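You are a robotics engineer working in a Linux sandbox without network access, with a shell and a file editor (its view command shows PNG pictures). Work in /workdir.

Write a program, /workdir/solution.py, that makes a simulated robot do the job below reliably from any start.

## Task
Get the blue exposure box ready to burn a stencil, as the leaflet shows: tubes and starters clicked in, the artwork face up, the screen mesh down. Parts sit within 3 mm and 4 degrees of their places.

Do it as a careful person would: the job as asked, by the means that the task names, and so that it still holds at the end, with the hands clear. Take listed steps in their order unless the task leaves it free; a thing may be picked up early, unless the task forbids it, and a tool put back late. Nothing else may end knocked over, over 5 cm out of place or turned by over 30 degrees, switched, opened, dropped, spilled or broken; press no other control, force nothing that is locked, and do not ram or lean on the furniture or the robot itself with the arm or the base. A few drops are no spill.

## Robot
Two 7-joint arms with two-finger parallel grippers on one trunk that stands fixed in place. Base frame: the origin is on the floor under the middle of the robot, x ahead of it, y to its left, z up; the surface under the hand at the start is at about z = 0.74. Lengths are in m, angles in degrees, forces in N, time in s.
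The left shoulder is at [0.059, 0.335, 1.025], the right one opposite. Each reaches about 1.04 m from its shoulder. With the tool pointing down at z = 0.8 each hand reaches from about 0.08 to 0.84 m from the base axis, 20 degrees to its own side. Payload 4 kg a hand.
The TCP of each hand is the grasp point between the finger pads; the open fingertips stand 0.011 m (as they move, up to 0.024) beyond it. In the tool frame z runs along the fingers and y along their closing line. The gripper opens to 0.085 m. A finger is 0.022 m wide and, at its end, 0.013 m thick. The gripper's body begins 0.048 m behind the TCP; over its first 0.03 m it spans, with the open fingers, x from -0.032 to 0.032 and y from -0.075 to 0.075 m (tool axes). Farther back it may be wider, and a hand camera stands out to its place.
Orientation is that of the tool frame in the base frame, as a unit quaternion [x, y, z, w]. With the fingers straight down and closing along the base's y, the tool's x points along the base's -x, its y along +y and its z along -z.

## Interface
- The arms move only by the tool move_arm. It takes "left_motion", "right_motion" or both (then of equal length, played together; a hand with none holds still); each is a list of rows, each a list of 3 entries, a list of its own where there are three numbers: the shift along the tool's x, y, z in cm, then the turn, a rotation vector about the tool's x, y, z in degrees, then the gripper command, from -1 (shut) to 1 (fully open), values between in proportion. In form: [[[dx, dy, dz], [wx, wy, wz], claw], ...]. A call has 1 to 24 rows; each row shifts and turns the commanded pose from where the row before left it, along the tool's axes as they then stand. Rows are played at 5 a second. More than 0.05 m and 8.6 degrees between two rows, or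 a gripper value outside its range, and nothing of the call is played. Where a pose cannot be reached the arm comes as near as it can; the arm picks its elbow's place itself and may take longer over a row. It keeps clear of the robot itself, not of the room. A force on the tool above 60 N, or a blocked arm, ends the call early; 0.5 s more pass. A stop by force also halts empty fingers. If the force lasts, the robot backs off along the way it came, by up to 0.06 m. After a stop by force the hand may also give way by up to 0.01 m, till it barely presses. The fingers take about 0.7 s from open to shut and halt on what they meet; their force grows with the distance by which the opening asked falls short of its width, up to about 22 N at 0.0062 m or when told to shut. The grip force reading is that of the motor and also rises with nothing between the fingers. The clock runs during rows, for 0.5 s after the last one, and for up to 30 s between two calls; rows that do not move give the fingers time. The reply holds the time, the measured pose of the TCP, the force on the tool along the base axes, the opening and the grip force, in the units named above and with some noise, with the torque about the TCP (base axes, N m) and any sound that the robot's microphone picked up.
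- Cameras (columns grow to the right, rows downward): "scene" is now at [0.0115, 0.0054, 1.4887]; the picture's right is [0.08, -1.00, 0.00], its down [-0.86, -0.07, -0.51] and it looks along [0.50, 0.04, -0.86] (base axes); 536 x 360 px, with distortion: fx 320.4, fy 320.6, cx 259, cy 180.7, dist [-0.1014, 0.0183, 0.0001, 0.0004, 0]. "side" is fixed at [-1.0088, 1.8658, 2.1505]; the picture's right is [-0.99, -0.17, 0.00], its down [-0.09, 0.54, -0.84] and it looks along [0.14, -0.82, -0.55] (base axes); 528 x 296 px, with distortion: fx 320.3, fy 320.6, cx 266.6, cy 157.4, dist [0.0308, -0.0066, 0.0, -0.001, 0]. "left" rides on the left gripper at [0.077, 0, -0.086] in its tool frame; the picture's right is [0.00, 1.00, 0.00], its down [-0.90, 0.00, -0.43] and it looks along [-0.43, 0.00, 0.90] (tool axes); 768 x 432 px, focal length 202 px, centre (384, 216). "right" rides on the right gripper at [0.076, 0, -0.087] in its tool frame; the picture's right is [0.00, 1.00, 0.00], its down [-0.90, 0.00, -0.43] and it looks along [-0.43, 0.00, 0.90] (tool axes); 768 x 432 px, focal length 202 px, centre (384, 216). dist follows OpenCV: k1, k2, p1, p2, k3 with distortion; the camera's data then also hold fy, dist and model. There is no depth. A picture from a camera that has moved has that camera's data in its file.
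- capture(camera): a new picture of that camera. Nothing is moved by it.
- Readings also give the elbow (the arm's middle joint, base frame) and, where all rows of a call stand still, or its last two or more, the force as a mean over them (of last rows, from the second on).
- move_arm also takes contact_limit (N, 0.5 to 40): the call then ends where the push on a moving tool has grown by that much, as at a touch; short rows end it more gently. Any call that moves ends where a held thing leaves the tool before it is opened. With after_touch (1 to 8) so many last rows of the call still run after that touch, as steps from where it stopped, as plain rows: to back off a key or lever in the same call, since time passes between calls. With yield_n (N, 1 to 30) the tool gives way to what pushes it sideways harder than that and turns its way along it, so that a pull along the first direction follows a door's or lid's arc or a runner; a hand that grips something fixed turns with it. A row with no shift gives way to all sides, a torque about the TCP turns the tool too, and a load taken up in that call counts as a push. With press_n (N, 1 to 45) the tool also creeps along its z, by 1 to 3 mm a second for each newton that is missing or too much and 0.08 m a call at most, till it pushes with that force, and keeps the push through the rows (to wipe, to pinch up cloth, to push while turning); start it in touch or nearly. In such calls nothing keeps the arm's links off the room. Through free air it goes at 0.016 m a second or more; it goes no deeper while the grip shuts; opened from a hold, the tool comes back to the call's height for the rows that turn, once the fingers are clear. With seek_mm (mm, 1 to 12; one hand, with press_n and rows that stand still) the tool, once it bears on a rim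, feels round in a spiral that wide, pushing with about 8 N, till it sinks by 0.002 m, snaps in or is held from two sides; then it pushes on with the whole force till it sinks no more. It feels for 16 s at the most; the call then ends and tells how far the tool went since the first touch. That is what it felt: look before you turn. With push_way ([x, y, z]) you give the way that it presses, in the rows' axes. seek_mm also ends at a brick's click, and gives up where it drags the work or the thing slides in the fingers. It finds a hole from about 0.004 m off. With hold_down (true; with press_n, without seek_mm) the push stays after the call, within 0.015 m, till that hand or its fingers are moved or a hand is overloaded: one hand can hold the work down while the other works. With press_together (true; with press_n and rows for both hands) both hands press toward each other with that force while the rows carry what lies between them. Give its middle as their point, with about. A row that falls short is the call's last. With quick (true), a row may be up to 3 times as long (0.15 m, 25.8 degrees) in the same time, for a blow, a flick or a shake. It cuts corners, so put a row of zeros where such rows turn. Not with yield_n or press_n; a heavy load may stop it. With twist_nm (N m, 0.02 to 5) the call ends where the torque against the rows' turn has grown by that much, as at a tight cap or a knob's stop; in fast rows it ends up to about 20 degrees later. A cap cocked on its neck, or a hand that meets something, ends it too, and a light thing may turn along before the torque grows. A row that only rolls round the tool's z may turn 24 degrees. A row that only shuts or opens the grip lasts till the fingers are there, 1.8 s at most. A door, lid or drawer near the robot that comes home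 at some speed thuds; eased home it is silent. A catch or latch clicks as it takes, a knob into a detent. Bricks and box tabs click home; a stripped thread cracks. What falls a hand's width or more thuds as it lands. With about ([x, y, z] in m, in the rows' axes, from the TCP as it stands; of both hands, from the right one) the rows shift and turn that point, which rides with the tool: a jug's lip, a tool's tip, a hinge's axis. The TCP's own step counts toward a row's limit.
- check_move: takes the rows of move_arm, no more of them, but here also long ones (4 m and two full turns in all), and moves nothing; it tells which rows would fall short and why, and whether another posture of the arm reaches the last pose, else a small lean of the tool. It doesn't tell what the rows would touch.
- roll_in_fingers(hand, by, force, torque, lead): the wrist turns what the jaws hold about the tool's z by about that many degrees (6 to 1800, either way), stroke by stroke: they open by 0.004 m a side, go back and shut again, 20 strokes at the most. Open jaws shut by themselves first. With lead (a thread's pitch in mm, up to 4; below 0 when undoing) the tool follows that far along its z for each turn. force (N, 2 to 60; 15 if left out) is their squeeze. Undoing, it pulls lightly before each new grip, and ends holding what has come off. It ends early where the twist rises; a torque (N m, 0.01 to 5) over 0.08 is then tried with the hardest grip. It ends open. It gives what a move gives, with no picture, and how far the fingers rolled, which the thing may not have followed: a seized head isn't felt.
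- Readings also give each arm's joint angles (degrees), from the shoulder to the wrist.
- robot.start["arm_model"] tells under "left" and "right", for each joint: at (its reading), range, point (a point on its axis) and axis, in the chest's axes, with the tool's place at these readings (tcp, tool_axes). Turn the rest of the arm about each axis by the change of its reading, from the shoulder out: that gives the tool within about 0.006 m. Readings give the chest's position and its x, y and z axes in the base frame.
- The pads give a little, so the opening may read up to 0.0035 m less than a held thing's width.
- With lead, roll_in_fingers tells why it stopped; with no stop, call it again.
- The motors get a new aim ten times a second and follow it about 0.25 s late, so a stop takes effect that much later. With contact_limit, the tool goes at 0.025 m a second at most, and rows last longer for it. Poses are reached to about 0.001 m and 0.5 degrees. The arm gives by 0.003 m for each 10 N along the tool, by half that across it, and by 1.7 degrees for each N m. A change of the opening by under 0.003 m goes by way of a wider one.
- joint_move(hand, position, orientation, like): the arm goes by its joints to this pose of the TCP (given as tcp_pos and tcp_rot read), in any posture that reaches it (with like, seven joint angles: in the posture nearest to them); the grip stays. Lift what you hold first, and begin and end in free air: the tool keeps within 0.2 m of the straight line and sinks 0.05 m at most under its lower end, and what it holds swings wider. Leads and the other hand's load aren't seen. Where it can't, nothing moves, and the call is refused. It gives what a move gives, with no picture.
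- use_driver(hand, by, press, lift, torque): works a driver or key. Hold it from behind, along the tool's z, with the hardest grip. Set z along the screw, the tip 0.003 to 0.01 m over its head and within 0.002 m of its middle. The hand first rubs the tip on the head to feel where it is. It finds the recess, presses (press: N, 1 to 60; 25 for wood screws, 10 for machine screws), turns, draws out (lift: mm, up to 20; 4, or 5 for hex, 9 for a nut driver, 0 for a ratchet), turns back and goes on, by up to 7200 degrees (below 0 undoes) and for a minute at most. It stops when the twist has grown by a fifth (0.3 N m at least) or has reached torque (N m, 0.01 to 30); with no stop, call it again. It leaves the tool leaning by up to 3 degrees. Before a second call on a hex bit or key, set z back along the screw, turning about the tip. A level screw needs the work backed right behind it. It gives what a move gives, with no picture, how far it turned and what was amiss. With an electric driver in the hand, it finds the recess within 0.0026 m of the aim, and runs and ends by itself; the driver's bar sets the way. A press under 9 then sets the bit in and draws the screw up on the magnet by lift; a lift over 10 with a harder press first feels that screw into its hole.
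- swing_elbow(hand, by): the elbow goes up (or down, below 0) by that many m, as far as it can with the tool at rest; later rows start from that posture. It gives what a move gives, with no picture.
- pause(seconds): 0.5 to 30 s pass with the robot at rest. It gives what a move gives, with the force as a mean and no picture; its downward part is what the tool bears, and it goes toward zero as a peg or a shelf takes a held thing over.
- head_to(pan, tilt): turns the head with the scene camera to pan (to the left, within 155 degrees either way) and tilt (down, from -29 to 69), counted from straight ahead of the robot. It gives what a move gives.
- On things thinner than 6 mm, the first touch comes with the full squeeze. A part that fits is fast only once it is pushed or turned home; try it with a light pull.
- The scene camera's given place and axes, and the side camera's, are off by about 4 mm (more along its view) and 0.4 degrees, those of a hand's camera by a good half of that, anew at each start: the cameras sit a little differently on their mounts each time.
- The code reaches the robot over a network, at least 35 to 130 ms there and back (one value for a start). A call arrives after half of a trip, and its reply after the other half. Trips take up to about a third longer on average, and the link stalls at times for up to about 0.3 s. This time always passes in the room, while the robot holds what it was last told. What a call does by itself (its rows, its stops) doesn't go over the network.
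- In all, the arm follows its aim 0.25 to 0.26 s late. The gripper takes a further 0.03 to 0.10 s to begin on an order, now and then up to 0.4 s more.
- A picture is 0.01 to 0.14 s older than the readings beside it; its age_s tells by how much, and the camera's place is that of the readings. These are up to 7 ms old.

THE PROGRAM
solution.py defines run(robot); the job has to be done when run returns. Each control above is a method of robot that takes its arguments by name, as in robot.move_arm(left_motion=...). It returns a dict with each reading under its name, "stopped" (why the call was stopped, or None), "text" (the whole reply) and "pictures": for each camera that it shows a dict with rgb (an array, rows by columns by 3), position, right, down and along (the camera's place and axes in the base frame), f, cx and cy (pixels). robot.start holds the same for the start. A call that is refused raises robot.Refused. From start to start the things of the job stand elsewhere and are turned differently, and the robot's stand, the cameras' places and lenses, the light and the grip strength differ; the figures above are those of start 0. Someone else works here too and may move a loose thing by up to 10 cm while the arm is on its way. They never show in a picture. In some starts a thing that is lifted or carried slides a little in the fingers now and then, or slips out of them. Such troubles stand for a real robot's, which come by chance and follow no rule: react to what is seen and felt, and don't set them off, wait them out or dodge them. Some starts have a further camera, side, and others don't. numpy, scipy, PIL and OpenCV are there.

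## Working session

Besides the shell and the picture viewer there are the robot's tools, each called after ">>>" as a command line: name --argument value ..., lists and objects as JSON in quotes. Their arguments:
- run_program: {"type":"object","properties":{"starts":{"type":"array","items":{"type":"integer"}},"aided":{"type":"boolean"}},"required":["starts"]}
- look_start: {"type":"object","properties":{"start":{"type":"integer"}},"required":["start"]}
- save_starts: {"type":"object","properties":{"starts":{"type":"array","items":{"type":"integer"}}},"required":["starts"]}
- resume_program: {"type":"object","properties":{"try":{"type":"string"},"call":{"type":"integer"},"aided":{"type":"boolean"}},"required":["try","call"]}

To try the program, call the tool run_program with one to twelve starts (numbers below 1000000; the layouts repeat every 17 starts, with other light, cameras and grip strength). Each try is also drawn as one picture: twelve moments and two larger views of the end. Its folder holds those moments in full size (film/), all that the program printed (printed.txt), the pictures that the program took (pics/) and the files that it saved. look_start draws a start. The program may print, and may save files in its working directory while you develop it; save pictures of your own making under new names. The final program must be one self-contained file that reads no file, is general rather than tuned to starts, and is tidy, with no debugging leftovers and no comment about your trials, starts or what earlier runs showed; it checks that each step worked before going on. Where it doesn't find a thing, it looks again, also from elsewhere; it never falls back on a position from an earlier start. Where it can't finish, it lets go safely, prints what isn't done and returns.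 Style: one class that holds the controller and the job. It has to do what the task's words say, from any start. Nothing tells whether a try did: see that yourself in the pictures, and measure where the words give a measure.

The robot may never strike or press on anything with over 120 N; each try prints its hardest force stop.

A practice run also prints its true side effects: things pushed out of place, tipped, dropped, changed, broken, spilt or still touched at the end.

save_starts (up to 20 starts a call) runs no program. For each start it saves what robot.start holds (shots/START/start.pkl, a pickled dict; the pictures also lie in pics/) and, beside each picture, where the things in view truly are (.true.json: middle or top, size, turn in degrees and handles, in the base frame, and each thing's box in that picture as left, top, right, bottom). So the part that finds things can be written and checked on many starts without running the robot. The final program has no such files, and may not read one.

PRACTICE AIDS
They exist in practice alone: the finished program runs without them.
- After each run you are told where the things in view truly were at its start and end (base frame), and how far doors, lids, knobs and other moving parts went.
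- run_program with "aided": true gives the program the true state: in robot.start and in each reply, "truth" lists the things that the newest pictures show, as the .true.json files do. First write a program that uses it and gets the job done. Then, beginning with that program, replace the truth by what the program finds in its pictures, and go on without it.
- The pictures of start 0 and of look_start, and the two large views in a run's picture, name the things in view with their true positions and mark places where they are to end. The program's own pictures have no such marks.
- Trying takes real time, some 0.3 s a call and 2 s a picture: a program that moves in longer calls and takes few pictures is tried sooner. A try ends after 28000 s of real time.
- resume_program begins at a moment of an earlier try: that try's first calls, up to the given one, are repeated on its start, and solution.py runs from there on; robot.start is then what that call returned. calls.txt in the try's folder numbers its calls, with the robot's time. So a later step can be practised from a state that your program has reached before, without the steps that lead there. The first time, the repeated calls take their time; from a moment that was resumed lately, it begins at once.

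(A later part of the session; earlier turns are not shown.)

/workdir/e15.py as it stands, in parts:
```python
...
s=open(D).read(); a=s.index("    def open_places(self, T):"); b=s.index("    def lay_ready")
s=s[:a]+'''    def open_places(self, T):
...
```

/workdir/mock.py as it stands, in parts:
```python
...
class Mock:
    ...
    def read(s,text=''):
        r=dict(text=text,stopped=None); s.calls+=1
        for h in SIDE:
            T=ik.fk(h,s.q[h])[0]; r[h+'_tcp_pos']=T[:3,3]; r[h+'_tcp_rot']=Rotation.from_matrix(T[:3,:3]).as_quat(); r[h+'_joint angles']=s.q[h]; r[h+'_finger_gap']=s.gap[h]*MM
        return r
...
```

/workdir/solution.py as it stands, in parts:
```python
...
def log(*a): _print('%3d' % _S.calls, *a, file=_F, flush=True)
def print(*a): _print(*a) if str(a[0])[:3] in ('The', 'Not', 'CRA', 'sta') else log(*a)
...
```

```bash
cd /workdir; cat src/a_shapes.py src/c_hand.py
```

```text
"""Gets the blue exposure box ready to burn a stencil.

Every part is a small solid model whose edges are fitted to the pictures of the hand cameras.
Each is gripped where the hand has room, measured again in the fingers, lowered into its seat
by touch and checked there before the next one is fetched.
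"""
import re
from collections import Counter
from contextlib import suppress
from copy import copy
from functools import lru_cache
from itertools import combinations, product
from operator import itemgetter
from types import SimpleNamespace

import cv2
import numpy as np
from scipy.ndimage import maximum_filter1d
from scipy.spatial import ConvexHull
from scipy.spatial.transform import Rotation

MM = 0.001
FIXED = 0.001
TABLE, BOARD, CEILING = 0.74, 0.008, 1.05
UP = np.array([0.0, 0.0, 1.0])
DOWN = np.diag([-1.0, 1.0, -1.0, 1.0])
SIDE = {"left": 1, "right": -1}
OPEN = 85.0
UPPER_ARM, FOREARM, WRIST = 0.4208, 0.3145, 0.3095
SHORTEST, LONGEST = 0.25, 0.725
STEEP, STEEPEST = 38.0, 62.0
WORK_AREA = (0.55, 0.05), (0.42, 0.72), 0.0035
SURVEY_LINES = (0.52, 0.6, 0.46)
MAP_CORNER, MAP_CELL, MAP_SIZE = (0.0, -0.9), 0.005, (240, 360)
first = itemgetter(0)


# ---------------------------------------------------------------- poses

def pose(place=(0, 0, 0), turn=(0, 0, 0)):
    """A 4 x 4 pose from a place (m) and a rotation vector (degrees)."""
    T = np.eye(4)
    T[:3, :3] = Rotation.from_rotvec(turn, degrees=True).as_matrix()
    T[:3, 3] = place
    return T


def spot(x=0.0, y=0.0, z=0.0, turn=(0, 0, 0)):
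    """A pose from a place in mm."""
    return pose(np.array([x, y, z]) * MM, turn)


def spin(degrees):
    return pose(turn=(0, 0, degrees))


def spins(step, end=180):
    return [spin(degrees) for degrees in np.arange(0, end, step)]


def inv(T):
    return np.linalg.inv(T)


def carry(T, points):
    """Points taken through one pose or through a stack of poses."""
    return np.asarray(points, float) @ np.swapaxes(T[..., :3, :3], -1, -2) + T[..., None, :3, 3]


def raised(T, height):
    return pose(UP * height) @ T


def levelled(T):
    return pose(T[:3, 3], heading(T[:3, 0]) * UP)


def nudged(T, step):
    """T turned (step[:3], rad) and shifted (step[3:], m) in its own axes; steps may be stacked."""
    D = np.tile(np.eye(4), step.shape[:-1] + (1, 1))
    D[..., :3, :3] = Rotation.from_rotvec(step[..., :3]).as_matrix()
    D[..., :3, 3] = step[..., 3:]
    return T @ D


def step_between(A, B):
    D = inv(A) @ B
    return np.r_[Rotation.from_matrix(D[:3, :3]).as_rotvec(), D[:3, 3]]


def spread(degrees, millimetres):
    """Six standard deviations in the units of a step."""
    return np.r_[np.radians(degrees) * np.ones(3), np.multiply(millimetres, MM) * np.ones(3)]


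def wrap(degrees):
    return (degrees + 180.0) % 360.0 - 180.0


def heading(way):
    return np.degrees(np.arctan2(way[..., 1], way[..., 0]))


def angle(a, b):
    return np.degrees(np.arctan2(np.linalg.norm(np.cross(a, b), axis=-1), np.sum(a * b, -1)))


def unit(v):
    return v / (np.linalg.norm(v, axis=-1, keepdims=True) + 1e-12)


# ---------------------------------------------------------------- models of the parts (mm)

def oblong(x0, x1, y0, y1):
    return [(x0, y0), (x1, y0), (x1, y1), (x0, y1)]


def cross(long_x, long_y, notch_x, notch_y):
    half = [(long_x, -long_y), (long_x, long_y), (notch_x, long_y), (notch_x, notch_y),
            (-notch_x, notch_y), (-notch_x, long_y)]
    return half + [(-x, -y) for x, y in half]


def loop(corners, z):
    return [((*a, z), (*b, z)) for a, b in zip(corners, corners[1:] + corners[:1])]


def edges(*blocks):
    lines = []
    for *plan, z0, z1 in blocks:
        corners = oblong(*plan)
        lines += loop(corners, z0) + loop(corners, z1) + [((*c, z0), (*c, z1)) for c in corners]
    return lines


def both_ends(*blocks):
    return [b for x0, x1, *rest in blocks for b in ((x0, x1, *rest), (-x1, -x0, *rest))]


def both_sides(*blocks):
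    return [b for x0, x1, y0, y1, *z in blocks for b in ((x0, x1, y0, y1, *z), (x0, x1, -y1, -y0, *z))]


def walls(outer_x, outer_y, inner_x, inner_y, z0, z1):
    return (both_ends((inner_x, outer_x, -outer_y, outer_y, z0, z1))
            + both_sides((-outer_x, outer_x, inner_y, outer_y, z0, z1)))


def ring(radius, z, count, x=0.0):
    turns = np.arange(count) * 2 * np.pi / count
    return [(x + radius * np.cos(a), radius * np.sin(a), z) for a in turns]


def model(name, rests, twins, lines=(), blocks=(), drums=(), circles=(), tints=(), beside=(), step=3.0,
          lures=(), tumbled=(), chamfer=0.0):
    """Edge samples and solids of a part.

    blocks: (x0, x1, y0, y1, z0, z1); drums: (x, y, bore, radius, z0, z1);
    circles: (x, y, radius, z); tints: (colour, points that show it);
    beside: points next to it, three to a side, that lack its first colour while it lies loose;
    chamfer: how far the rims are cut back, which leaves blunt edges that show only in outline;
    lures: offsets at which a fit can look right and be wrong;
    rests, tumbled: poses on a floor, the right way up and not; twins: turns that leave it the same.
    """
    points, ways = [], []
    for a, b in np.array(lines, float).reshape(-1, 2, 3):
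        count = int(np.linalg.norm(b - a) / step)
        points += [a + (b - a) * (i + 0.5) / count for i in range(count)]
        ways += [unit(b - a)] * count
    rims = [(x, y, r, z) for x, y, bore, radius, z0, z1 in drums
            for r in (bore, radius) if r for z in (z0, z1)]
    for x, y, r, z in [*circles, *rims]:
        for way in np.array(ring(1.0, 0.0, max(12, int(2 * np.pi * r / step)))):
            points.append(np.array([x, y, z]) + r * way)
            ways.append(np.cross(UP, way))
    points = np.array(points) * MM
    leaning = [rest @ pose(turn=way) for rest in rests[::2] for way in ring(22, 0, 4)]
    return SimpleNamespace(
        name=name, rests=rests, twins=np.array(twins), points=points, ways=np.array(ways), step=step * MM, lures=lures,
        tumbled=[raised(T, -carry(T, points)[:, 2].min()) for T in [*tumbled, *leaning]],
        blocks=np.array(blocks, float).reshape(-1, 6) * MM,
        drums=np.array(drums, float).reshape(-1, 6) * MM,
        tints=[(colour, np.array(where, float) * MM) for colour, where in tints],
        beside=np.array(beside, float).reshape(-1, 3) * MM,
        blunt=np.abs(np.abs(points[:, 2]) - points[:, 2].max() + chamfer * MM) < 0.1 * chamfer * MM,
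        size=np.linalg.norm(points, axis=1).max(), round=not len(blocks))


def box_model():
    holders = []
    for y in TUBE_ROWS:
        holders += both_ends((69.2, 80, y - 11.4, y + 11.4, 15, 43.5), (52.4, 69.2, y - 11.4, y + 11.4, 15, 25),
                             (57.5, 63, y + 8.6, y + 11.4, 25, 34), (57.5, 63, y - 11.4, y - 8.6, 25, 34))
    inside = oblong(-104, 104, -79, 79)
    return model(
        "box", spins(3, 360), [np.eye(4)],
        edges((-110, 110, -85, 85, 0, 62), *holders) + loop(inside, 62) + loop(inside, 15),
        walls(110, 85, 104, 79, 0, 62) + holders + [(-110, 110, -85, 85, 0, 15)],
        [(x, y, 11.2, 14.7, 15, 22.5) for x, y in SOCKETS],
        tints=[("blue", [(x, y, 58) for x, y in product((-107, 0, 107), (-82, 0, 82)) if x or y])])


def deck_model():
    blocks = both_ends((92, 104.5, -40, 40, 13, 31), *both_sides((51, 85, 67, 78, 13, 22)))
    plate = walls(110, 85, 55.8, 46, 6, 13) + both_ends(*both_sides((16, 110, 28.8, 85, 6, 13)))
    lines = (edges((-110, 110, -85, 85, 7, 13), *blocks)
             + loop(cross(55.8, 28.8, 16, 46), 13) + loop(cross(50, 23, 16, 46), 6.5))
    return model("deck", spins(3), HALF_TURNS, lines, blocks + plate,
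                 tints=[("wood", [(x, y, 13) for x, y in product((-72, -34, 34, 72), (-50, 50))])])


def artwork_model():
    plate = (-55, 55, -28, 28, 0, 6)
    return model("artwork", spins(5), HALF_TURNS, edges(plate), [plate],
                 circles=[(x, 0, r, 6) for x, r in product((-25.3, 25.3), (18.4, 22))],
                 tints=[("white", [(x, y, 6) for x, y in product((-48, 0, 48), (-21, 21))])])


def screen_model():
    lines = (edges((-90, 90, -65, 65, 0, 20)) + loop(oblong(-68, 68, -43, 43), 20)
             + loop(oblong(-64, 64, -39, 39), 0.5))
    return model("screen", spins(4), HALF_TURNS, lines, walls(90, 65, 68, 43, 0, 20) + [(-68, 68, -43, 43, 0, 0.45)],
                 tints=[("teal", [(x, y, 0.5) for x, y in product((-45, 0, 45), (-20, 20))])])


def pad_model():
    wood, foam = (-66.4, 66.4, -41.3, 41.3, 13, 22.5), (-66, 66, -41, 41, 0, 13)
    posts = [(0, 8.8, 1.0, 54.8)] + [(x, 5, 2, 48.5) for x in PEGS]
    return model("pad", spins(5), HALF_TURNS, loop(oblong(*wood[:4]), 22.5) + loop(oblong(*foam[:4]), 0), [wood, foam],
                 [(x, 0, 0, radius, 22.5, top - chamfer) for x, radius, chamfer, top in posts],
                 [(x, 0, radius - chamfer, top) for x, radius, chamfer, top in posts], step=2.0,
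                 tints=[("red", ring(3, 48, 4)), ("wood", [(x, y, 22.5) for x, y in product((-22, 22), (-28, 28))])])


def round_model(name, bore, radius, half, colour, where, chamfer=0.0, ends=(0, 180), **more):
    """A turned part with its axis along z and its origin in its middle; ends: the turns end over end that it bears."""
    drums = [(0, 0, bore, radius - cut, chamfer - cut - half, half - chamfer + cut) for cut in {0.0, chamfer}]
    standing = [spot(z=half)] if half < 2 * radius else []
    lying = [T @ spot(z=radius, turn=(0, 90, 0)) for T in spins(15 if standing else 5)]
    propped = [T @ pose(turn=(0, degrees, 0)) for T in lying[::2] for degrees in (-25, 25)]
    twins = [pose(turn=(end, 0, 0)) @ T for end in ends for T in spins(7.5, 360)]
    return model(name, standing or lying, twins, drums=drums, tints=[(colour, where)], step=1.5,
                 tumbled=lying + propped if standing else [], chamfer=chamfer, **more)


HALF_TURNS = [np.eye(4), spin(180)]
GLASS = 59.6
TUBE_ROWS = (46.0, 4.0)
SOCKETS = ((-45.2, -46.4), (45.2, -46.4))
PEGS = (-42.8, 42.8)
BOX, DECK, ARTWORK, SCREEN, PAD = box_model(), deck_model(), artwork_model(), screen_model(), pad_model()
TUBE = round_model("tube", 0, 7.95, 68, "white", [(0, 0, z) for z in (-55, -47, -20, 20, 47, 55)],
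                   beside=[*product([0], (-15, 15), (-40, 0, 40)), *product([0], [0], (-78, -75, -72, 72, 75, 78))],
                   circles=[(0, 0, 8, z) for z in (-GLASS, GLASS)])
STARTER = round_model("starter", 0, 10.35, 18, "green", ring(4, 10, 3) + ring(4, -10, 3), chamfer=1.5, ends=[0])
WEIGHT = round_model("weight", 5.5, 21, 10, "grey", ring(13, 0, 6),
                     lures=[pose(turn=way) for way in ring(18, 0, 6)])


# ---------------------------------------------------------------- the hand and the arm

def tip(gap):
    """How far (mm) the fingertips stand beyond the grasp point at an opening (mm)."""
    return 10.8 + 57.5 * (np.sqrt(1 - ((gap / 2 - 5.7) / 57.5) ** 2) - 0.768)


def hand_bodies(gap):
    """Convex bodies (corner points, tool frame) of the fingers, their links and the palm."""
    g, t = gap / 2, tip(gap)
    sides = [(11, [(g, t), (g + 8, t), (g + 13, t - 12), (g + 21, t - 38), (g, t - 38)]),
             (14, [(g + 2, t - 38), (g + 14, t - 20), (g + 26, t - 30), (g + 32, t - 46), (g + 32, t - 58),
                   (g + 2, t - 52)]),
             (19.5, [(g + 1, t - 44), (g + 8, t - 37), (g + 15, t - 44), (21, -80), (6, -80)]),
             (14, [(56, -44), (66, -34), (75, -42), (69, -95), (54, -95)])]
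    bodies = [[(x, s * y, z) for y, z in profile for x in (-half, half)] for half, profile in sides for s in (1, -1)]
    bodies.append([(s * x, y, z) for x, z in ((18, -60), (32, -72), (38, -95)) for y in (-38, 38) for s in (1, -1)])
    return [np.array(body) * MM for body in bodies]


def skin(corners, step):
    """Points on the edges and across the faces of a convex body."""
    pairs = {pair for face in ConvexHull(corners).simplices for pair in combinations(sorted(face), 2)}
    return np.vstack([np.linspace(a, b, int(np.linalg.norm(b - a) / step) + 2) for a, b in corners[sorted(pairs), :]])


CAMERA = np.array(list(product((30, 100), (-24, 24), (-125, -64)))) * MM
BULK = np.vstack([CAMERA, *hand_bodies(OPEN)[6:]])


@lru_cache
def hand_points(gap):
    """Points on the whole hand, with its camera and wrist (tool frame)."""
    neck = np.array([point for z in (-95, -170, -260) for point in ring(48, z, 8)]) * MM
    points = np.vstack([skin(body, 7 * MM) for body in hand_bodies(gap)] + [skin(CAMERA, 20 * MM), neck])
    return points[np.unique(np.round(points / (4 * MM)), axis=0, return_index=True)[1]]


def swept(T, gap):
    """Points on the hand at a pose and on its way there."""
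    return carry(np.array([T, T @ spot(z=-15), T @ spot(z=-35)]), hand_points(gap)).reshape(-1, 3)


def upright(place, yaw, lean=(0, 0)):
    """The tool pointing down at a place, turned about the vertical and then leant."""
    return pose(place, yaw * UP) @ pose(turn=(*lean, 0)) @ DOWN


def yaw_and_lean(T):
    quaternion = Rotation.from_matrix((T @ DOWN)[:3, :3]).as_quat()
    yaw = np.degrees(2 * np.arctan2(quaternion[2], quaternion[3]))
    return yaw, np.degrees(step_between(spin(yaw), T @ DOWN)[:2])


def shoulder(hand):
    return np.array([0.059, 0.335 * SIDE[hand], 1.025])


def easy_yaw(hand, place):
    """The tool's yaw at a place with the last joint in the middle of its range."""
    return heading(place - shoulder(hand)) + 180


def roll(hand, T):
    return wrap(yaw_and_lean(T)[0] - easy_yaw(hand, T[:3, 3]))


def wrist(T):
    return T[:3, 3] - WRIST * T[:3, 2]


def stretch(hand, T):
    """The distance from the shoulder to the wrist."""
    return np.linalg.norm(wrist(T) - shoulder(hand))


def bend(hand, T):
    """By how many degrees the hand is bent down from the forearm while the elbow is up."""
    way, length = wrist(T) - shoulder(hand), stretch(hand, T)
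    inner = np.arccos(np.clip((FOREARM ** 2 + length ** 2 - UPPER_ARM ** 2) / (2 * FOREARM * length), -1, 1))
    return angle(way, -UP) - np.degrees(inner + np.arctan2(T[:2, 2] @ unit(way[:2]), -T[2, 2]))


def across(hand, T):
    """How far the hand or its wrist is on the other arm's side."""
    return max(-SIDE[hand] * y for y in (T[1, 3], wrist(T)[1]))


def slack(hand, T):
    """How far, in about degrees, the arm is from being folded up or from having a straight wrist."""
    return min(bend(hand, T), (stretch(hand, T) - SHORTEST) / (2 * MM))


def within_reach(hand, T, least_slack=-np.inf):
    """T leant about the grasp point as far as the arm needs to get there."""
    axis = unit(np.cross(T[:3, 3] - shoulder(hand), UP)) * (-1 if slack(hand, T) < least_slack else 1)
    for degrees in range(45):
        leant = pose(T[:3, 3], axis * degrees) @ pose(-T[:3, 3]) @ T
        if stretch(hand, leant) < LONGEST - 5 * MM and bend(hand, leant) < 108 and slack(hand, leant) >= least_slack:
            break
    return leant


def eased(T):
    """T with a steep lean taken back."""
    yaw, lean = yaw_and_lean(T)
    return upright(T[:3, 3], yaw, 25 * unit(lean)) if np.linalg.norm(lean) > STEEP else T


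def strain(hand, T):
    """The cost of a tool pose for the arm; infinite where it can't be taken."""
    far, near = stretch(hand, raised(T, 0.03)), stretch(hand, T)
    turn, tilt, bent = abs(roll(hand, T)), angle(T[:3, 2], -UP), bend(hand, T)
    if (far > LONGEST or slack(hand, T) < 1.5 * max(0.0, tilt - STEEP) or turn > 160 or tilt > STEEPEST
            or bent > 108 or across(hand, T) > 0.22 or carry(T, BULK)[:, 2].min() < TABLE + BOARD + 0.01):
        return np.inf
    excess = np.array([(far - LONGEST + 0.035) / 0.02, (SHORTEST + 0.06 - near) / 0.03,
                       (turn - 100) / 30, tilt / 20, (22 - bent) / 8, across(hand, T) / 0.1])
    return (np.maximum(excess, 0) ** 2).sum()


def leg(start, goal, length=0.035, degrees=8.0):
    """Poses in small steps on the straight way from start to goal."""
    step = step_between(start, goal)
    count = int(max(np.linalg.norm(step[3:]) / length, np.degrees(np.linalg.norm(step[:3])) / degrees)) + 1
    return list(nudged(start, np.outer(np.arange(1, count + 1) / count, step)))


# ---------------------------------------------------------------- heights of what stands on the table

def cells(points):
    """Row and column of points in a height map."""
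    index = ((points[..., :2] - MAP_CORNER) / MAP_CELL).astype(int)
    return tuple(np.moveaxis(np.clip(index, 0, np.array(MAP_SIZE) - 1), -1, 0))


def widened(heights, margin):
    size = 2 * round(margin / MAP_CELL) + 1
    return cv2.dilate(heights, cv2.getStructuringElement(cv2.MORPH_ELLIPSE, (size, size)))


def heights_of(things):
    """A height map in which each thing fills its outline up to its top."""
    heights = np.zeros(MAP_SIZE, np.float32)
    for points in sorted((carry(T, shape.points) for shape, T in things), key=lambda p: p[:, 2].max()):
        cv2.fillConvexPoly(heights, cv2.convexHull(np.int32(cells(points)[::-1]).T), float(points[:, 2].max()))
    return heights


def clutter(cloud, things):
    """A height map of what a cloud of points shows besides the known things; beside the table all counts as wall."""
    cloud = cloud[(cloud[:, 0] > 0.24) & (cloud[:, 2] < TABLE + 0.27)]
    _, which, counts = np.unique(np.round(cloud / 0.01), axis=0, return_inverse=True, return_counts=True)
    cloud = cloud[counts[which.ravel()] >= 8]
    heights = np.zeros(MAP_SIZE, np.float32)
    np.maximum.at(heights, cells(cloud), cloud[:, 2])
    on_known, near_known = (widened(heights_of(things), margin) > 0 for margin in (0.01, 0.03))
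    heights[on_known | (heights < TABLE + np.where(near_known, 0.05, 0.028))] = 0
    labels = cv2.connectedComponents(np.uint8(widened(heights, MAP_CELL) > 0))[1]
    heights[np.bincount(labels.ravel(), heights.ravel() > 0)[labels] < 40] = 0
    right, left = np.percentile(cells(cloud[np.abs(cloud[:, 2] - TABLE) < 0.01])[1], (0.05, 99.95)).astype(int)
    heights[:, :right] = heights[:, left + 1:] = CEILING + 0.3
    return heights


# ---------------------------------------------------------------- grips and seats (mm)

def grips(width, opening, release, spots, pitches, yaws=(0, 180), frame=np.eye(4)):
    """Ways to hold a part, each with the tool's pose in the part's frame, the fingers' gaps and a cost.

    spots: (x, y, z, how far the fingertips reach below that point, cost).
    """
    ways, tips = [], np.vstack(hand_bodies(width)[:2] + hand_bodies(opening)[:2])
    for (x, y, z, low, cost), yaw, pitch in product(spots, yaws, pitches):
        bite = (low - 11 * abs(np.sin(np.radians(pitch)))) / np.cos(np.radians(pitch))
        T = frame @ spot(x, y, z, yaw * UP) @ DOWN @ spot(turn=(0, pitch, 0)) @ spot(z=bite - tip(width))
        ways.append(SimpleNamespace(T=T, width=width, opening=opening, release=release, tips=tips,
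                                    cost=cost + (pitch / 20) ** 2))
    return ways


def strokes(shape, T):
    """Ways to roll a lying round part under the shut fingertips: the level way, the tool's first pose, how far."""
    radius, _, end = shape.points.max(0) / MM
    for side, along, lean, yaw, back in product((90, -90), (0, -0.37, 0.37), (0, 12, 24), range(0, 360, 90),
                                                (8, 5, 0, -4)):
        frame = pose((T @ spot(z=along * end))[:3, 3], (heading(T[:3, 2]) + side) * UP)
        half = 8 if yaw % 180 else 11
        if back < half - 2:
            start = frame @ spot(turn=(0, lean, 0)) @ spot(-back, 0, radius + tip(0), yaw * UP) @ DOWN
            yield SimpleNamespace(way=frame[:3, 0], T=start, length=(back + half - 2) * MM)


def seat(shape, base, T, entry, clicks=False):
    """A part's place on its base; entry is the height over it at which the part meets its guides."""
    return SimpleNamespace(shape=shape, base=base, T=T, entry=entry * MM, clicks=clicks)


PITCHES = (0, -12, 12, -24, 24)
STEEP_PITCHES = (0, -15, 15, -30, 30)
LYING, UPENDED = pose(turn=(0, -90, 0)), pose(turn=(180, 0, 0))
GRIPS = {
    "tube": grips(15.5, 28, 26, [(x, 0, 0, 6, (x / 18) ** 2) for x in (0, -12, 12, -24, 24, -34, 34)],
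                  PITCHES, [0], LYING),
    "starter": grips(21, 42, 31, [(0, 0, 4, 8, 0), (0, 0, 10, 7, 1)], STEEP_PITCHES, [0]),
    "deck": grips(39, 58, 50, [(0, y, 9.5, 7.5, 0) for y in (-65.5, 65.5)], PITCHES),
    "artwork": (grips(56, 74, 63, [(0, 0, 3, 9, 0), (0, 0, 3, 2.3, 8)], (0, -10, 10, -20, 20))
                + grips(56, 74, 63, [(0, 0, 3, 9, 15)], (-30, 30))),
    "screen": grips(22, 42, 32, [(x, y, 10, 6, (x / 15) ** 2) for x, y in product((0, -15, 15), (-54, 54))], PITCHES),
    "pad": grips(17.2, 40, 30, [(0, 0, 40, 10, 0)], PITCHES, range(0, 360, 20)),
    "weight": grips(42, 62, 52, [(0, 0, 0, 7, 0), (0, 0, 4, 6, 2)], STEEP_PITCHES, [0]),
}
# further grips, good only for laying a part somewhere else; those at -30 degrees can give it a quarter turn
ODD_GRIPS = {
    "tube": grips(15.5, 24, 24, [(x, 0, 0, 5, 3) for x in (-46, 46, -58, 58)], PITCHES, [0], LYING),
    "starter": (grips(21, 36, 36, [(4, 0, 0, 8, 0)], [-30], [180], LYING)
                + grips(21, 42, 36, [(0, 0, 7, 8, 0)], [-30], [0], UPENDED)
                + grips(21, 31, 31, [(x, 0, 0, low, 15 - low + (x / 8) ** 2)
                                     for x, low in product((0, -7, 7, -14, 14), (5, 2))], PITCHES, [0], LYING)
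                + grips(36, 48, 48, [(0, y, 0, 3, 10 + (y / 4) ** 2) for y in (0, -6, 6)], [0], [90], LYING)),
    "weight": (grips(42, 62, 56, [(0, 0, 0, 7, 0)], [-30], [0], LYING)
               + grips(20, 34, 34, [(0, 0, 12, 8, 10)], [0], [90], LYING)),
}
SEATS = [*(seat(TUBE, BOX, spot(0, y, 34, (0, 90, 0)), 18, clicks=True) for y in TUBE_ROWS),
         *(seat(STARTER, BOX, spot(x, y, 33.3), 7.5, clicks=True) for x, y in SOCKETS),
         seat(DECK, BOX, spot(z=55), 7), seat(ARTWORK, DECK, spot(z=6.8), 6.5), seat(SCREEN, DECK, spot(z=13), 18),
         seat(PAD, SCREEN, spot(z=1.5), 18.5), *(seat(WEIGHT, PAD, spot(x, 0, 33), 25.5) for x in PEGS)]
```

```bash
cd /tmp && rm -rf smoke && mkdir smoke && cd smoke && cp /workdir/solution.py . && python -c "
import solution as s
s.log('a',1); s.print('Setback: x'); s.print('The box'); print(open('log.txt').read())"
```

```text
The box
  0 a 1
  0 Setback: x
```

>>> run_program --starts '[98,99,100,101,102,103]' --aided true

```text
start 98: the program ran to its end; ended at 1196 s after 581 calls; force stops 0; side effects: none; picture: runs/032_start98/film.png
truly, at the start (base frame, m): exposure box middle [0.571, 0.153, 0.771], turned -4.0 degrees; window deck middle [0.71, 0.451, 0.769], turned 79.0 degrees; artwork plate middle [0.451, 0.405, 0.761], turned -91.0 degrees; coated screen middle [0.707, -0.232, 0.768], turned -15.0 degrees; pressure pad middle [0.544, -0.159, 0.775], turned -92.0 degrees; ring weight middle [0.451, 0.597, 0.75], turned -88.0 degrees; ring weight middle [0.546, 0.588, 0.75], turned -28.0 degrees; lamp tube middle [0.415, -0.021, 0.753], turned -89.0 degrees; lamp tube middle [0.447, -0.269, 0.756], turned 175.0 degrees; lamp starter middle [0.445, -0.378, 0.758], turned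 68.0 degrees; lamp starter middle [0.369, -0.152, 0.758], turned 141.0 degrees; lamp board middle [0.577, -0.201, 0.75], turned -92.0 degrees; deck board middle [0.551, 0.403, 0.749], turned -91.0 degrees
truly, at the end (base frame, m): exposure box middle [0.571, 0.153, 0.771], turned -4.0 degrees; window deck middle [0.71, 0.451, 0.769], turned 79.0 degrees; artwork plate middle [0.451, 0.405, 0.761], turned -91.0 degrees; coated screen middle [0.707, -0.232, 0.768], turned -15.0 degrees; pressure pad middle [0.544, -0.159, 0.775], turned -92.0 degrees; ring weight middle [0.451, 0.597, 0.75], turned -88.0 degrees; ring weight middle [0.546, 0.588, 0.75], turned -28.0 degrees; lamp tube middle [0.415, -0.021, 0.753], turned -89.0 degrees; lamp tube middle [0.447, -0.269, 0.756], turned 175.0 degrees; lamp starter middle [0.523, 0.111, 0.773], turned -116.0 degrees; lamp starter middle [0.589, 0.002, 0.758], turned -6.0 degrees; lamp board middle [0.577, -0.201, 0.75], turned -92.0 degrees; leaflet middle [0.873, 0.093, 0.873], turned -88.0 degrees; deck board middle [0.551, 0.403, 0.749], turned -91.0 degrees
starters 1

start 99: the program ran to its end; ended at 573 s after 288 calls; force stops 0; side effects: none; picture: runs/032_start99/film.png
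truly, at the start (base frame, m): exposure box middle [0.642, 0.021, 0.771], turned 171.0 degrees; window deck middle [0.626, 0.245, 0.773], turned 10.0 degrees; artwork plate middle [0.464, 0.288, 0.761], turned -81.0 degrees; coated screen middle [0.604, -0.445, 0.76], turned -79.0 degrees; pressure pad middle [0.576, -0.169, 0.775], turned -74.0 degrees; ring weight middle [0.502, 0.417, 0.758], turned 82.0 degrees; ring weight middle [0.382, 0.329, 0.757], turned -51.0 degrees; lamp tube middle [0.398, -0.034, 0.748], turned -114.0 degrees; lamp tube middle [0.528, -0.283, 0.756], turned -2.0 degrees; lamp starter middle [0.4, -0.423, 0.766], turned 156.0 degrees; lamp starter middle [0.471, -0.115, 0.758], turned 130.0 degrees; deck board middle [0.563, 0.303, 0.749], turned -81.0 degrees; lamp board middle [0.561, -0.306, 0.75], turned -88.0 degrees
truly, at the end (base frame, m): exposure box middle [0.642, 0.021, 0.771], turned 171.0 degrees; window deck middle [0.626, 0.245, 0.773], turned 10.0 degrees; artwork plate middle [0.464, 0.288, 0.761], turned -81.0 degrees; coated screen middle [0.605, -0.445, 0.76], turned -79.0 degrees; pressure pad middle [0.576, -0.169, 0.775], turned -74.0 degrees; ring weight middle [0.502, 0.417, 0.758], turned 82.0 degrees; ring weight middle [0.382, 0.329, 0.757], turned -51.0 degrees; lamp tube middle [0.398, -0.034, 0.748], turned -114.0 degrees; lamp tube middle [0.568, -0.32, 0.756], turned -18.0 degrees; lamp starter middle [0.604, 0.074, 0.773], turned -131.0 degrees; lamp starter middle [0.693, 0.06, 0.773], turned 21.0 degrees; leaflet middle [0.885, -0.012, 0.873], turned -90.0 degrees; deck board middle [0.563, 0.303, 0.749], turned -81.0 degrees; lamp board middle [0.561, -0.306, 0.75], turned -88.0 degrees;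 green t-shirt middle [0.598, 0.637, 0.766]
starters 2

start 100: the program ran to its end; ended at 409 s after 221 calls; force stops 0; side effects: none; picture: runs/032_start100/film.png
truly, at the start (base frame, m): exposure box middle [0.548, 0.15, 0.771], turned 12.0 degrees; window deck middle [0.757, 0.458, 0.773], turned 71.0 degrees; artwork plate middle [0.525, 0.402, 0.761], turned -90.0 degrees; coated screen middle [0.741, -0.254, 0.768], turned 179.0 degrees; pressure pad middle [0.625, -0.414, 0.772], turned 50.0 degrees; ring weight middle [0.48, 0.602, 0.75], turned 162.0 degrees; ring weight middle [0.589, 0.311, 0.758], turned -175.0 degrees; lamp tube middle [0.475, -0.183, 0.76], turned -95.0 degrees; lamp tube middle [0.596, -0.049, 0.748], turned -176.0 degrees; lamp starter middle [0.592, 0.014, 0.758], turned 56.0 degrees; lamp starter middle [0.416, -0.293, 0.758], turned -49.0 degrees; lamp board middle [0.624, -0.236, 0.75], turned -95.0 degrees
truly, at the end (base frame, m): exposure box middle [0.548, 0.15, 0.771], turned 12.0 degrees; window deck middle [0.757, 0.458, 0.773], turned 71.0 degrees; artwork plate middle [0.525, 0.402, 0.761], turned -90.0 degrees; coated screen middle [0.741, -0.254, 0.768], turned 179.0 degrees; pressure pad middle [0.625, -0.414, 0.772], turned 50.0 degrees; ring weight middle [0.48, 0.602, 0.75], turned 162.0 degrees; ring weight middle [0.589, 0.311, 0.758], turned -175.0 degrees; lamp tube middle [0.475, -0.183, 0.76], turned -95.0 degrees; lamp tube middle [0.596, -0.041, 0.748], turned -176.0 degrees; lamp starter middle [0.513, 0.095, 0.773], turned -161.0 degrees; lamp starter middle [0.601, 0.113, 0.773], turned -134.0 degrees; deck board middle [0.625, 0.402, 0.749], turned -90.0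 degrees; leaflet middle [0.959, 0.089, 0.873], turned -93.0 degrees; lamp board middle [0.624, -0.236, 0.75], turned -95.0 degrees
starters 2

start 101: the program ran to its end; ended at 1176 s after 581 calls; force stops 0; side effects: none; picture: runs/032_start101/film.png
truly, at the start (base frame, m): exposure box middle [0.688, 0.025, 0.771], turned -107.0 degrees; window deck middle [0.679, 0.406, 0.773], turned 69.0 degrees; artwork plate middle [0.494, 0.373, 0.761], turned -92.0 degrees; coated screen middle [0.774, -0.361, 0.768], turned -37.0 degrees; pressure pad middle [0.54, -0.418, 0.774], turned 18.0 degrees; ring weight middle [0.431, 0.444, 0.758], turned -165.0 degrees; ring weight middle [0.569, 0.205, 0.75], turned -94.0 degrees; lamp tube middle [0.477, -0.226, 0.76], turned -97.0 degrees; lamp tube middle [0.559, -0.218, 0.756], turned -96.0 degrees; lamp starter middle [0.498, -0.322, 0.766], turned -100.0 degrees; lamp starter middle [0.469, -0.072, 0.758], turned 113.0 degrees; lamp board middle [0.625, -0.284, 0.75], turned -97.0 degrees; deck board middle [0.594, 0.369, 0.749], turned -92.0 degrees
truly, at the end (base frame, m): exposure box middle [0.611, 0.033, 0.771], turned -113.0 degrees; window deck middle [0.679, 0.406, 0.773], turned 69.0 degrees; artwork plate middle [0.494, 0.373, 0.761], turned -92.0 degrees; coated screen middle [0.774, -0.361, 0.768], turned -37.0 degrees; pressure pad middle [0.54, -0.418, 0.774], turned 18.0 degrees; ring weight middle [0.431, 0.444, 0.758], turned -165.0 degrees; ring weight middle [0.569, 0.205, 0.75], turned -94.0 degrees; lamp tube middle [0.477, -0.226, 0.76], turned -97.0 degrees; lamp tube middle [0.561, -0.219, 0.756], turned -96.0 degrees; lamp starter middle [0.586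, 0.092, 0.773], turned -82.0 degrees; lamp starter middle [0.472, 0.105, 0.758], turned 162.0 degrees; deck board middle [0.594, 0.369, 0.749], turned -92.0 degrees; lamp board middle [0.625, -0.284, 0.75], turned -97.0 degrees
starters 1

start 102: the program ran to its end; ended at 1169 s after 576 calls; force stops 0; side effects: none; picture: runs/032_start102/film.png
truly, at the start (base frame, m): exposure box middle [0.469, 0.058, 0.771], turned 92.0 degrees; window deck middle [0.65, 0.48, 0.773], turned -120.0 degrees; artwork plate middle [0.462, 0.41, 0.761], turned -90.0 degrees; coated screen middle [0.656, -0.209, 0.768], turned -91.0 degrees; pressure pad middle [0.698, 0.046, 0.767], turned 90.0 degrees; ring weight middle [0.411, 0.533, 0.758], turned 10.0 degrees; ring weight middle [0.693, 0.186, 0.75], turned 7.0 degrees; lamp tube middle [0.406, -0.166, 0.76], turned -91.0 degrees; lamp tube middle [0.56, -0.345, 0.755], turned 97.0 degrees; lamp starter middle [0.467, -0.432, 0.758], turned 155.0 degrees; lamp starter middle [0.473, -0.368, 0.758], turned 23.0 degrees; lamp board middle [0.559, -0.208, 0.75], turned -91.0 degrees; deck board middle [0.562, 0.41, 0.749], turned -90.0 degrees
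truly, at the end (base frame, m): exposure box middle [0.469, 0.058, 0.771], turned 92.0 degrees; window deck middle [0.65, 0.48, 0.773], turned -120.0 degrees; artwork plate middle [0.462, 0.41, 0.761], turned -90.0 degrees; coated screen middle [0.656, -0.209, 0.768], turned -91.0 degrees; pressure pad middle [0.698, 0.046, 0.767], turned 90.0 degrees; ring weight middle [0.411, 0.533, 0.758], turned 10.0 degrees; ring weight middle [0.693, 0.186, 0.75], turned 7.0 degrees; lamp tube middle [0.406, -0.166, 0.76], turned -91.0 degrees; lamp tube middle [0.56, -0.345, 0.755], turned 97.0 degrees; lamp starter middle [0.526, -0.13, 0.766], turned 115.0 degrees; lamp starter middle [0.516, 0.014, 0.773], turned 95.0 degrees; lamp board middle [0.559, -0.208, 0.75], turned -91.0 degrees; deck board middle [0.562, 0.41, 0.749], turned -90.0 degrees; green t-shirt middle [0.598, 0.738, 0.766]; leaflet middle [0.877, 0.099, 0.873], turned -83.0 degrees
starters 1

start 103: the program ran to its end; ended at 479 s after 255 calls; force stops 0; side effects: none; picture: runs/032_start103/film.png
truly, at the start (base frame, m): exposure box middle [0.506, 0.072, 0.771], turned 165.0 degrees; window deck middle [0.632, 0.376, 0.773], turned 100.0 degrees; artwork plate middle [0.464, 0.387, 0.761], turned -85.0 degrees; coated screen middle [0.65, -0.21, 0.768], turned -87.0 degrees; pressure pad middle [0.516, -0.178, 0.775], turned -87.0 degrees; ring weight middle [0.547, 0.582, 0.75], turned 26.0 degrees; ring weight middle [0.42, 0.249, 0.757], turned -169.0 degrees; lamp tube middle [0.392, -0.315, 0.756], turned 92.0 degrees; lamp tube middle [0.517, -0.384, 0.753], turned 61.0 degrees; lamp starter middle [0.473, -0.276, 0.766], turned 139.0 degrees; lamp starter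 middle [0.627, -0.337, 0.766], turned -152.0 degrees; lamp board middle [0.553, -0.216, 0.75], turned -87.0 degrees; deck board middle [0.564, 0.395, 0.749], turned -85.0 degrees
truly, at the end (base frame, m): exposure box middle [0.506, 0.072, 0.771], turned 165.0 degrees; window deck middle [0.632, 0.376, 0.773], turned 100.0 degrees; artwork plate middle [0.464, 0.387, 0.761], turned -85.0 degrees; coated screen middle [0.65, -0.21, 0.768], turned -87.0 degrees; pressure pad middle [0.535, -0.201, 0.775], turned -86.0 degrees; ring weight middle [0.547, 0.582, 0.75], turned 26.0 degrees; ring weight middle [0.42, 0.249, 0.757], turned -169.0 degrees; lamp tube middle [0.392, -0.315, 0.756], turned 92.0 degrees; lamp tube middle [0.517, -0.384, 0.753], turned 61.0 degrees; lamp starter middle [0.562, 0.105, 0.773], turned -141.0 degrees; lamp starter middle [0.475, 0.129, 0.773], turned -30.0 degrees; deck board middle [0.564, 0.395, 0.749], turned -85.0 degrees; green t-shirt middle [0.598, 0.738, 0.766]; lamp board middle [0.553, -0.216, 0.75], turned -87.0 degrees
starters 2
```

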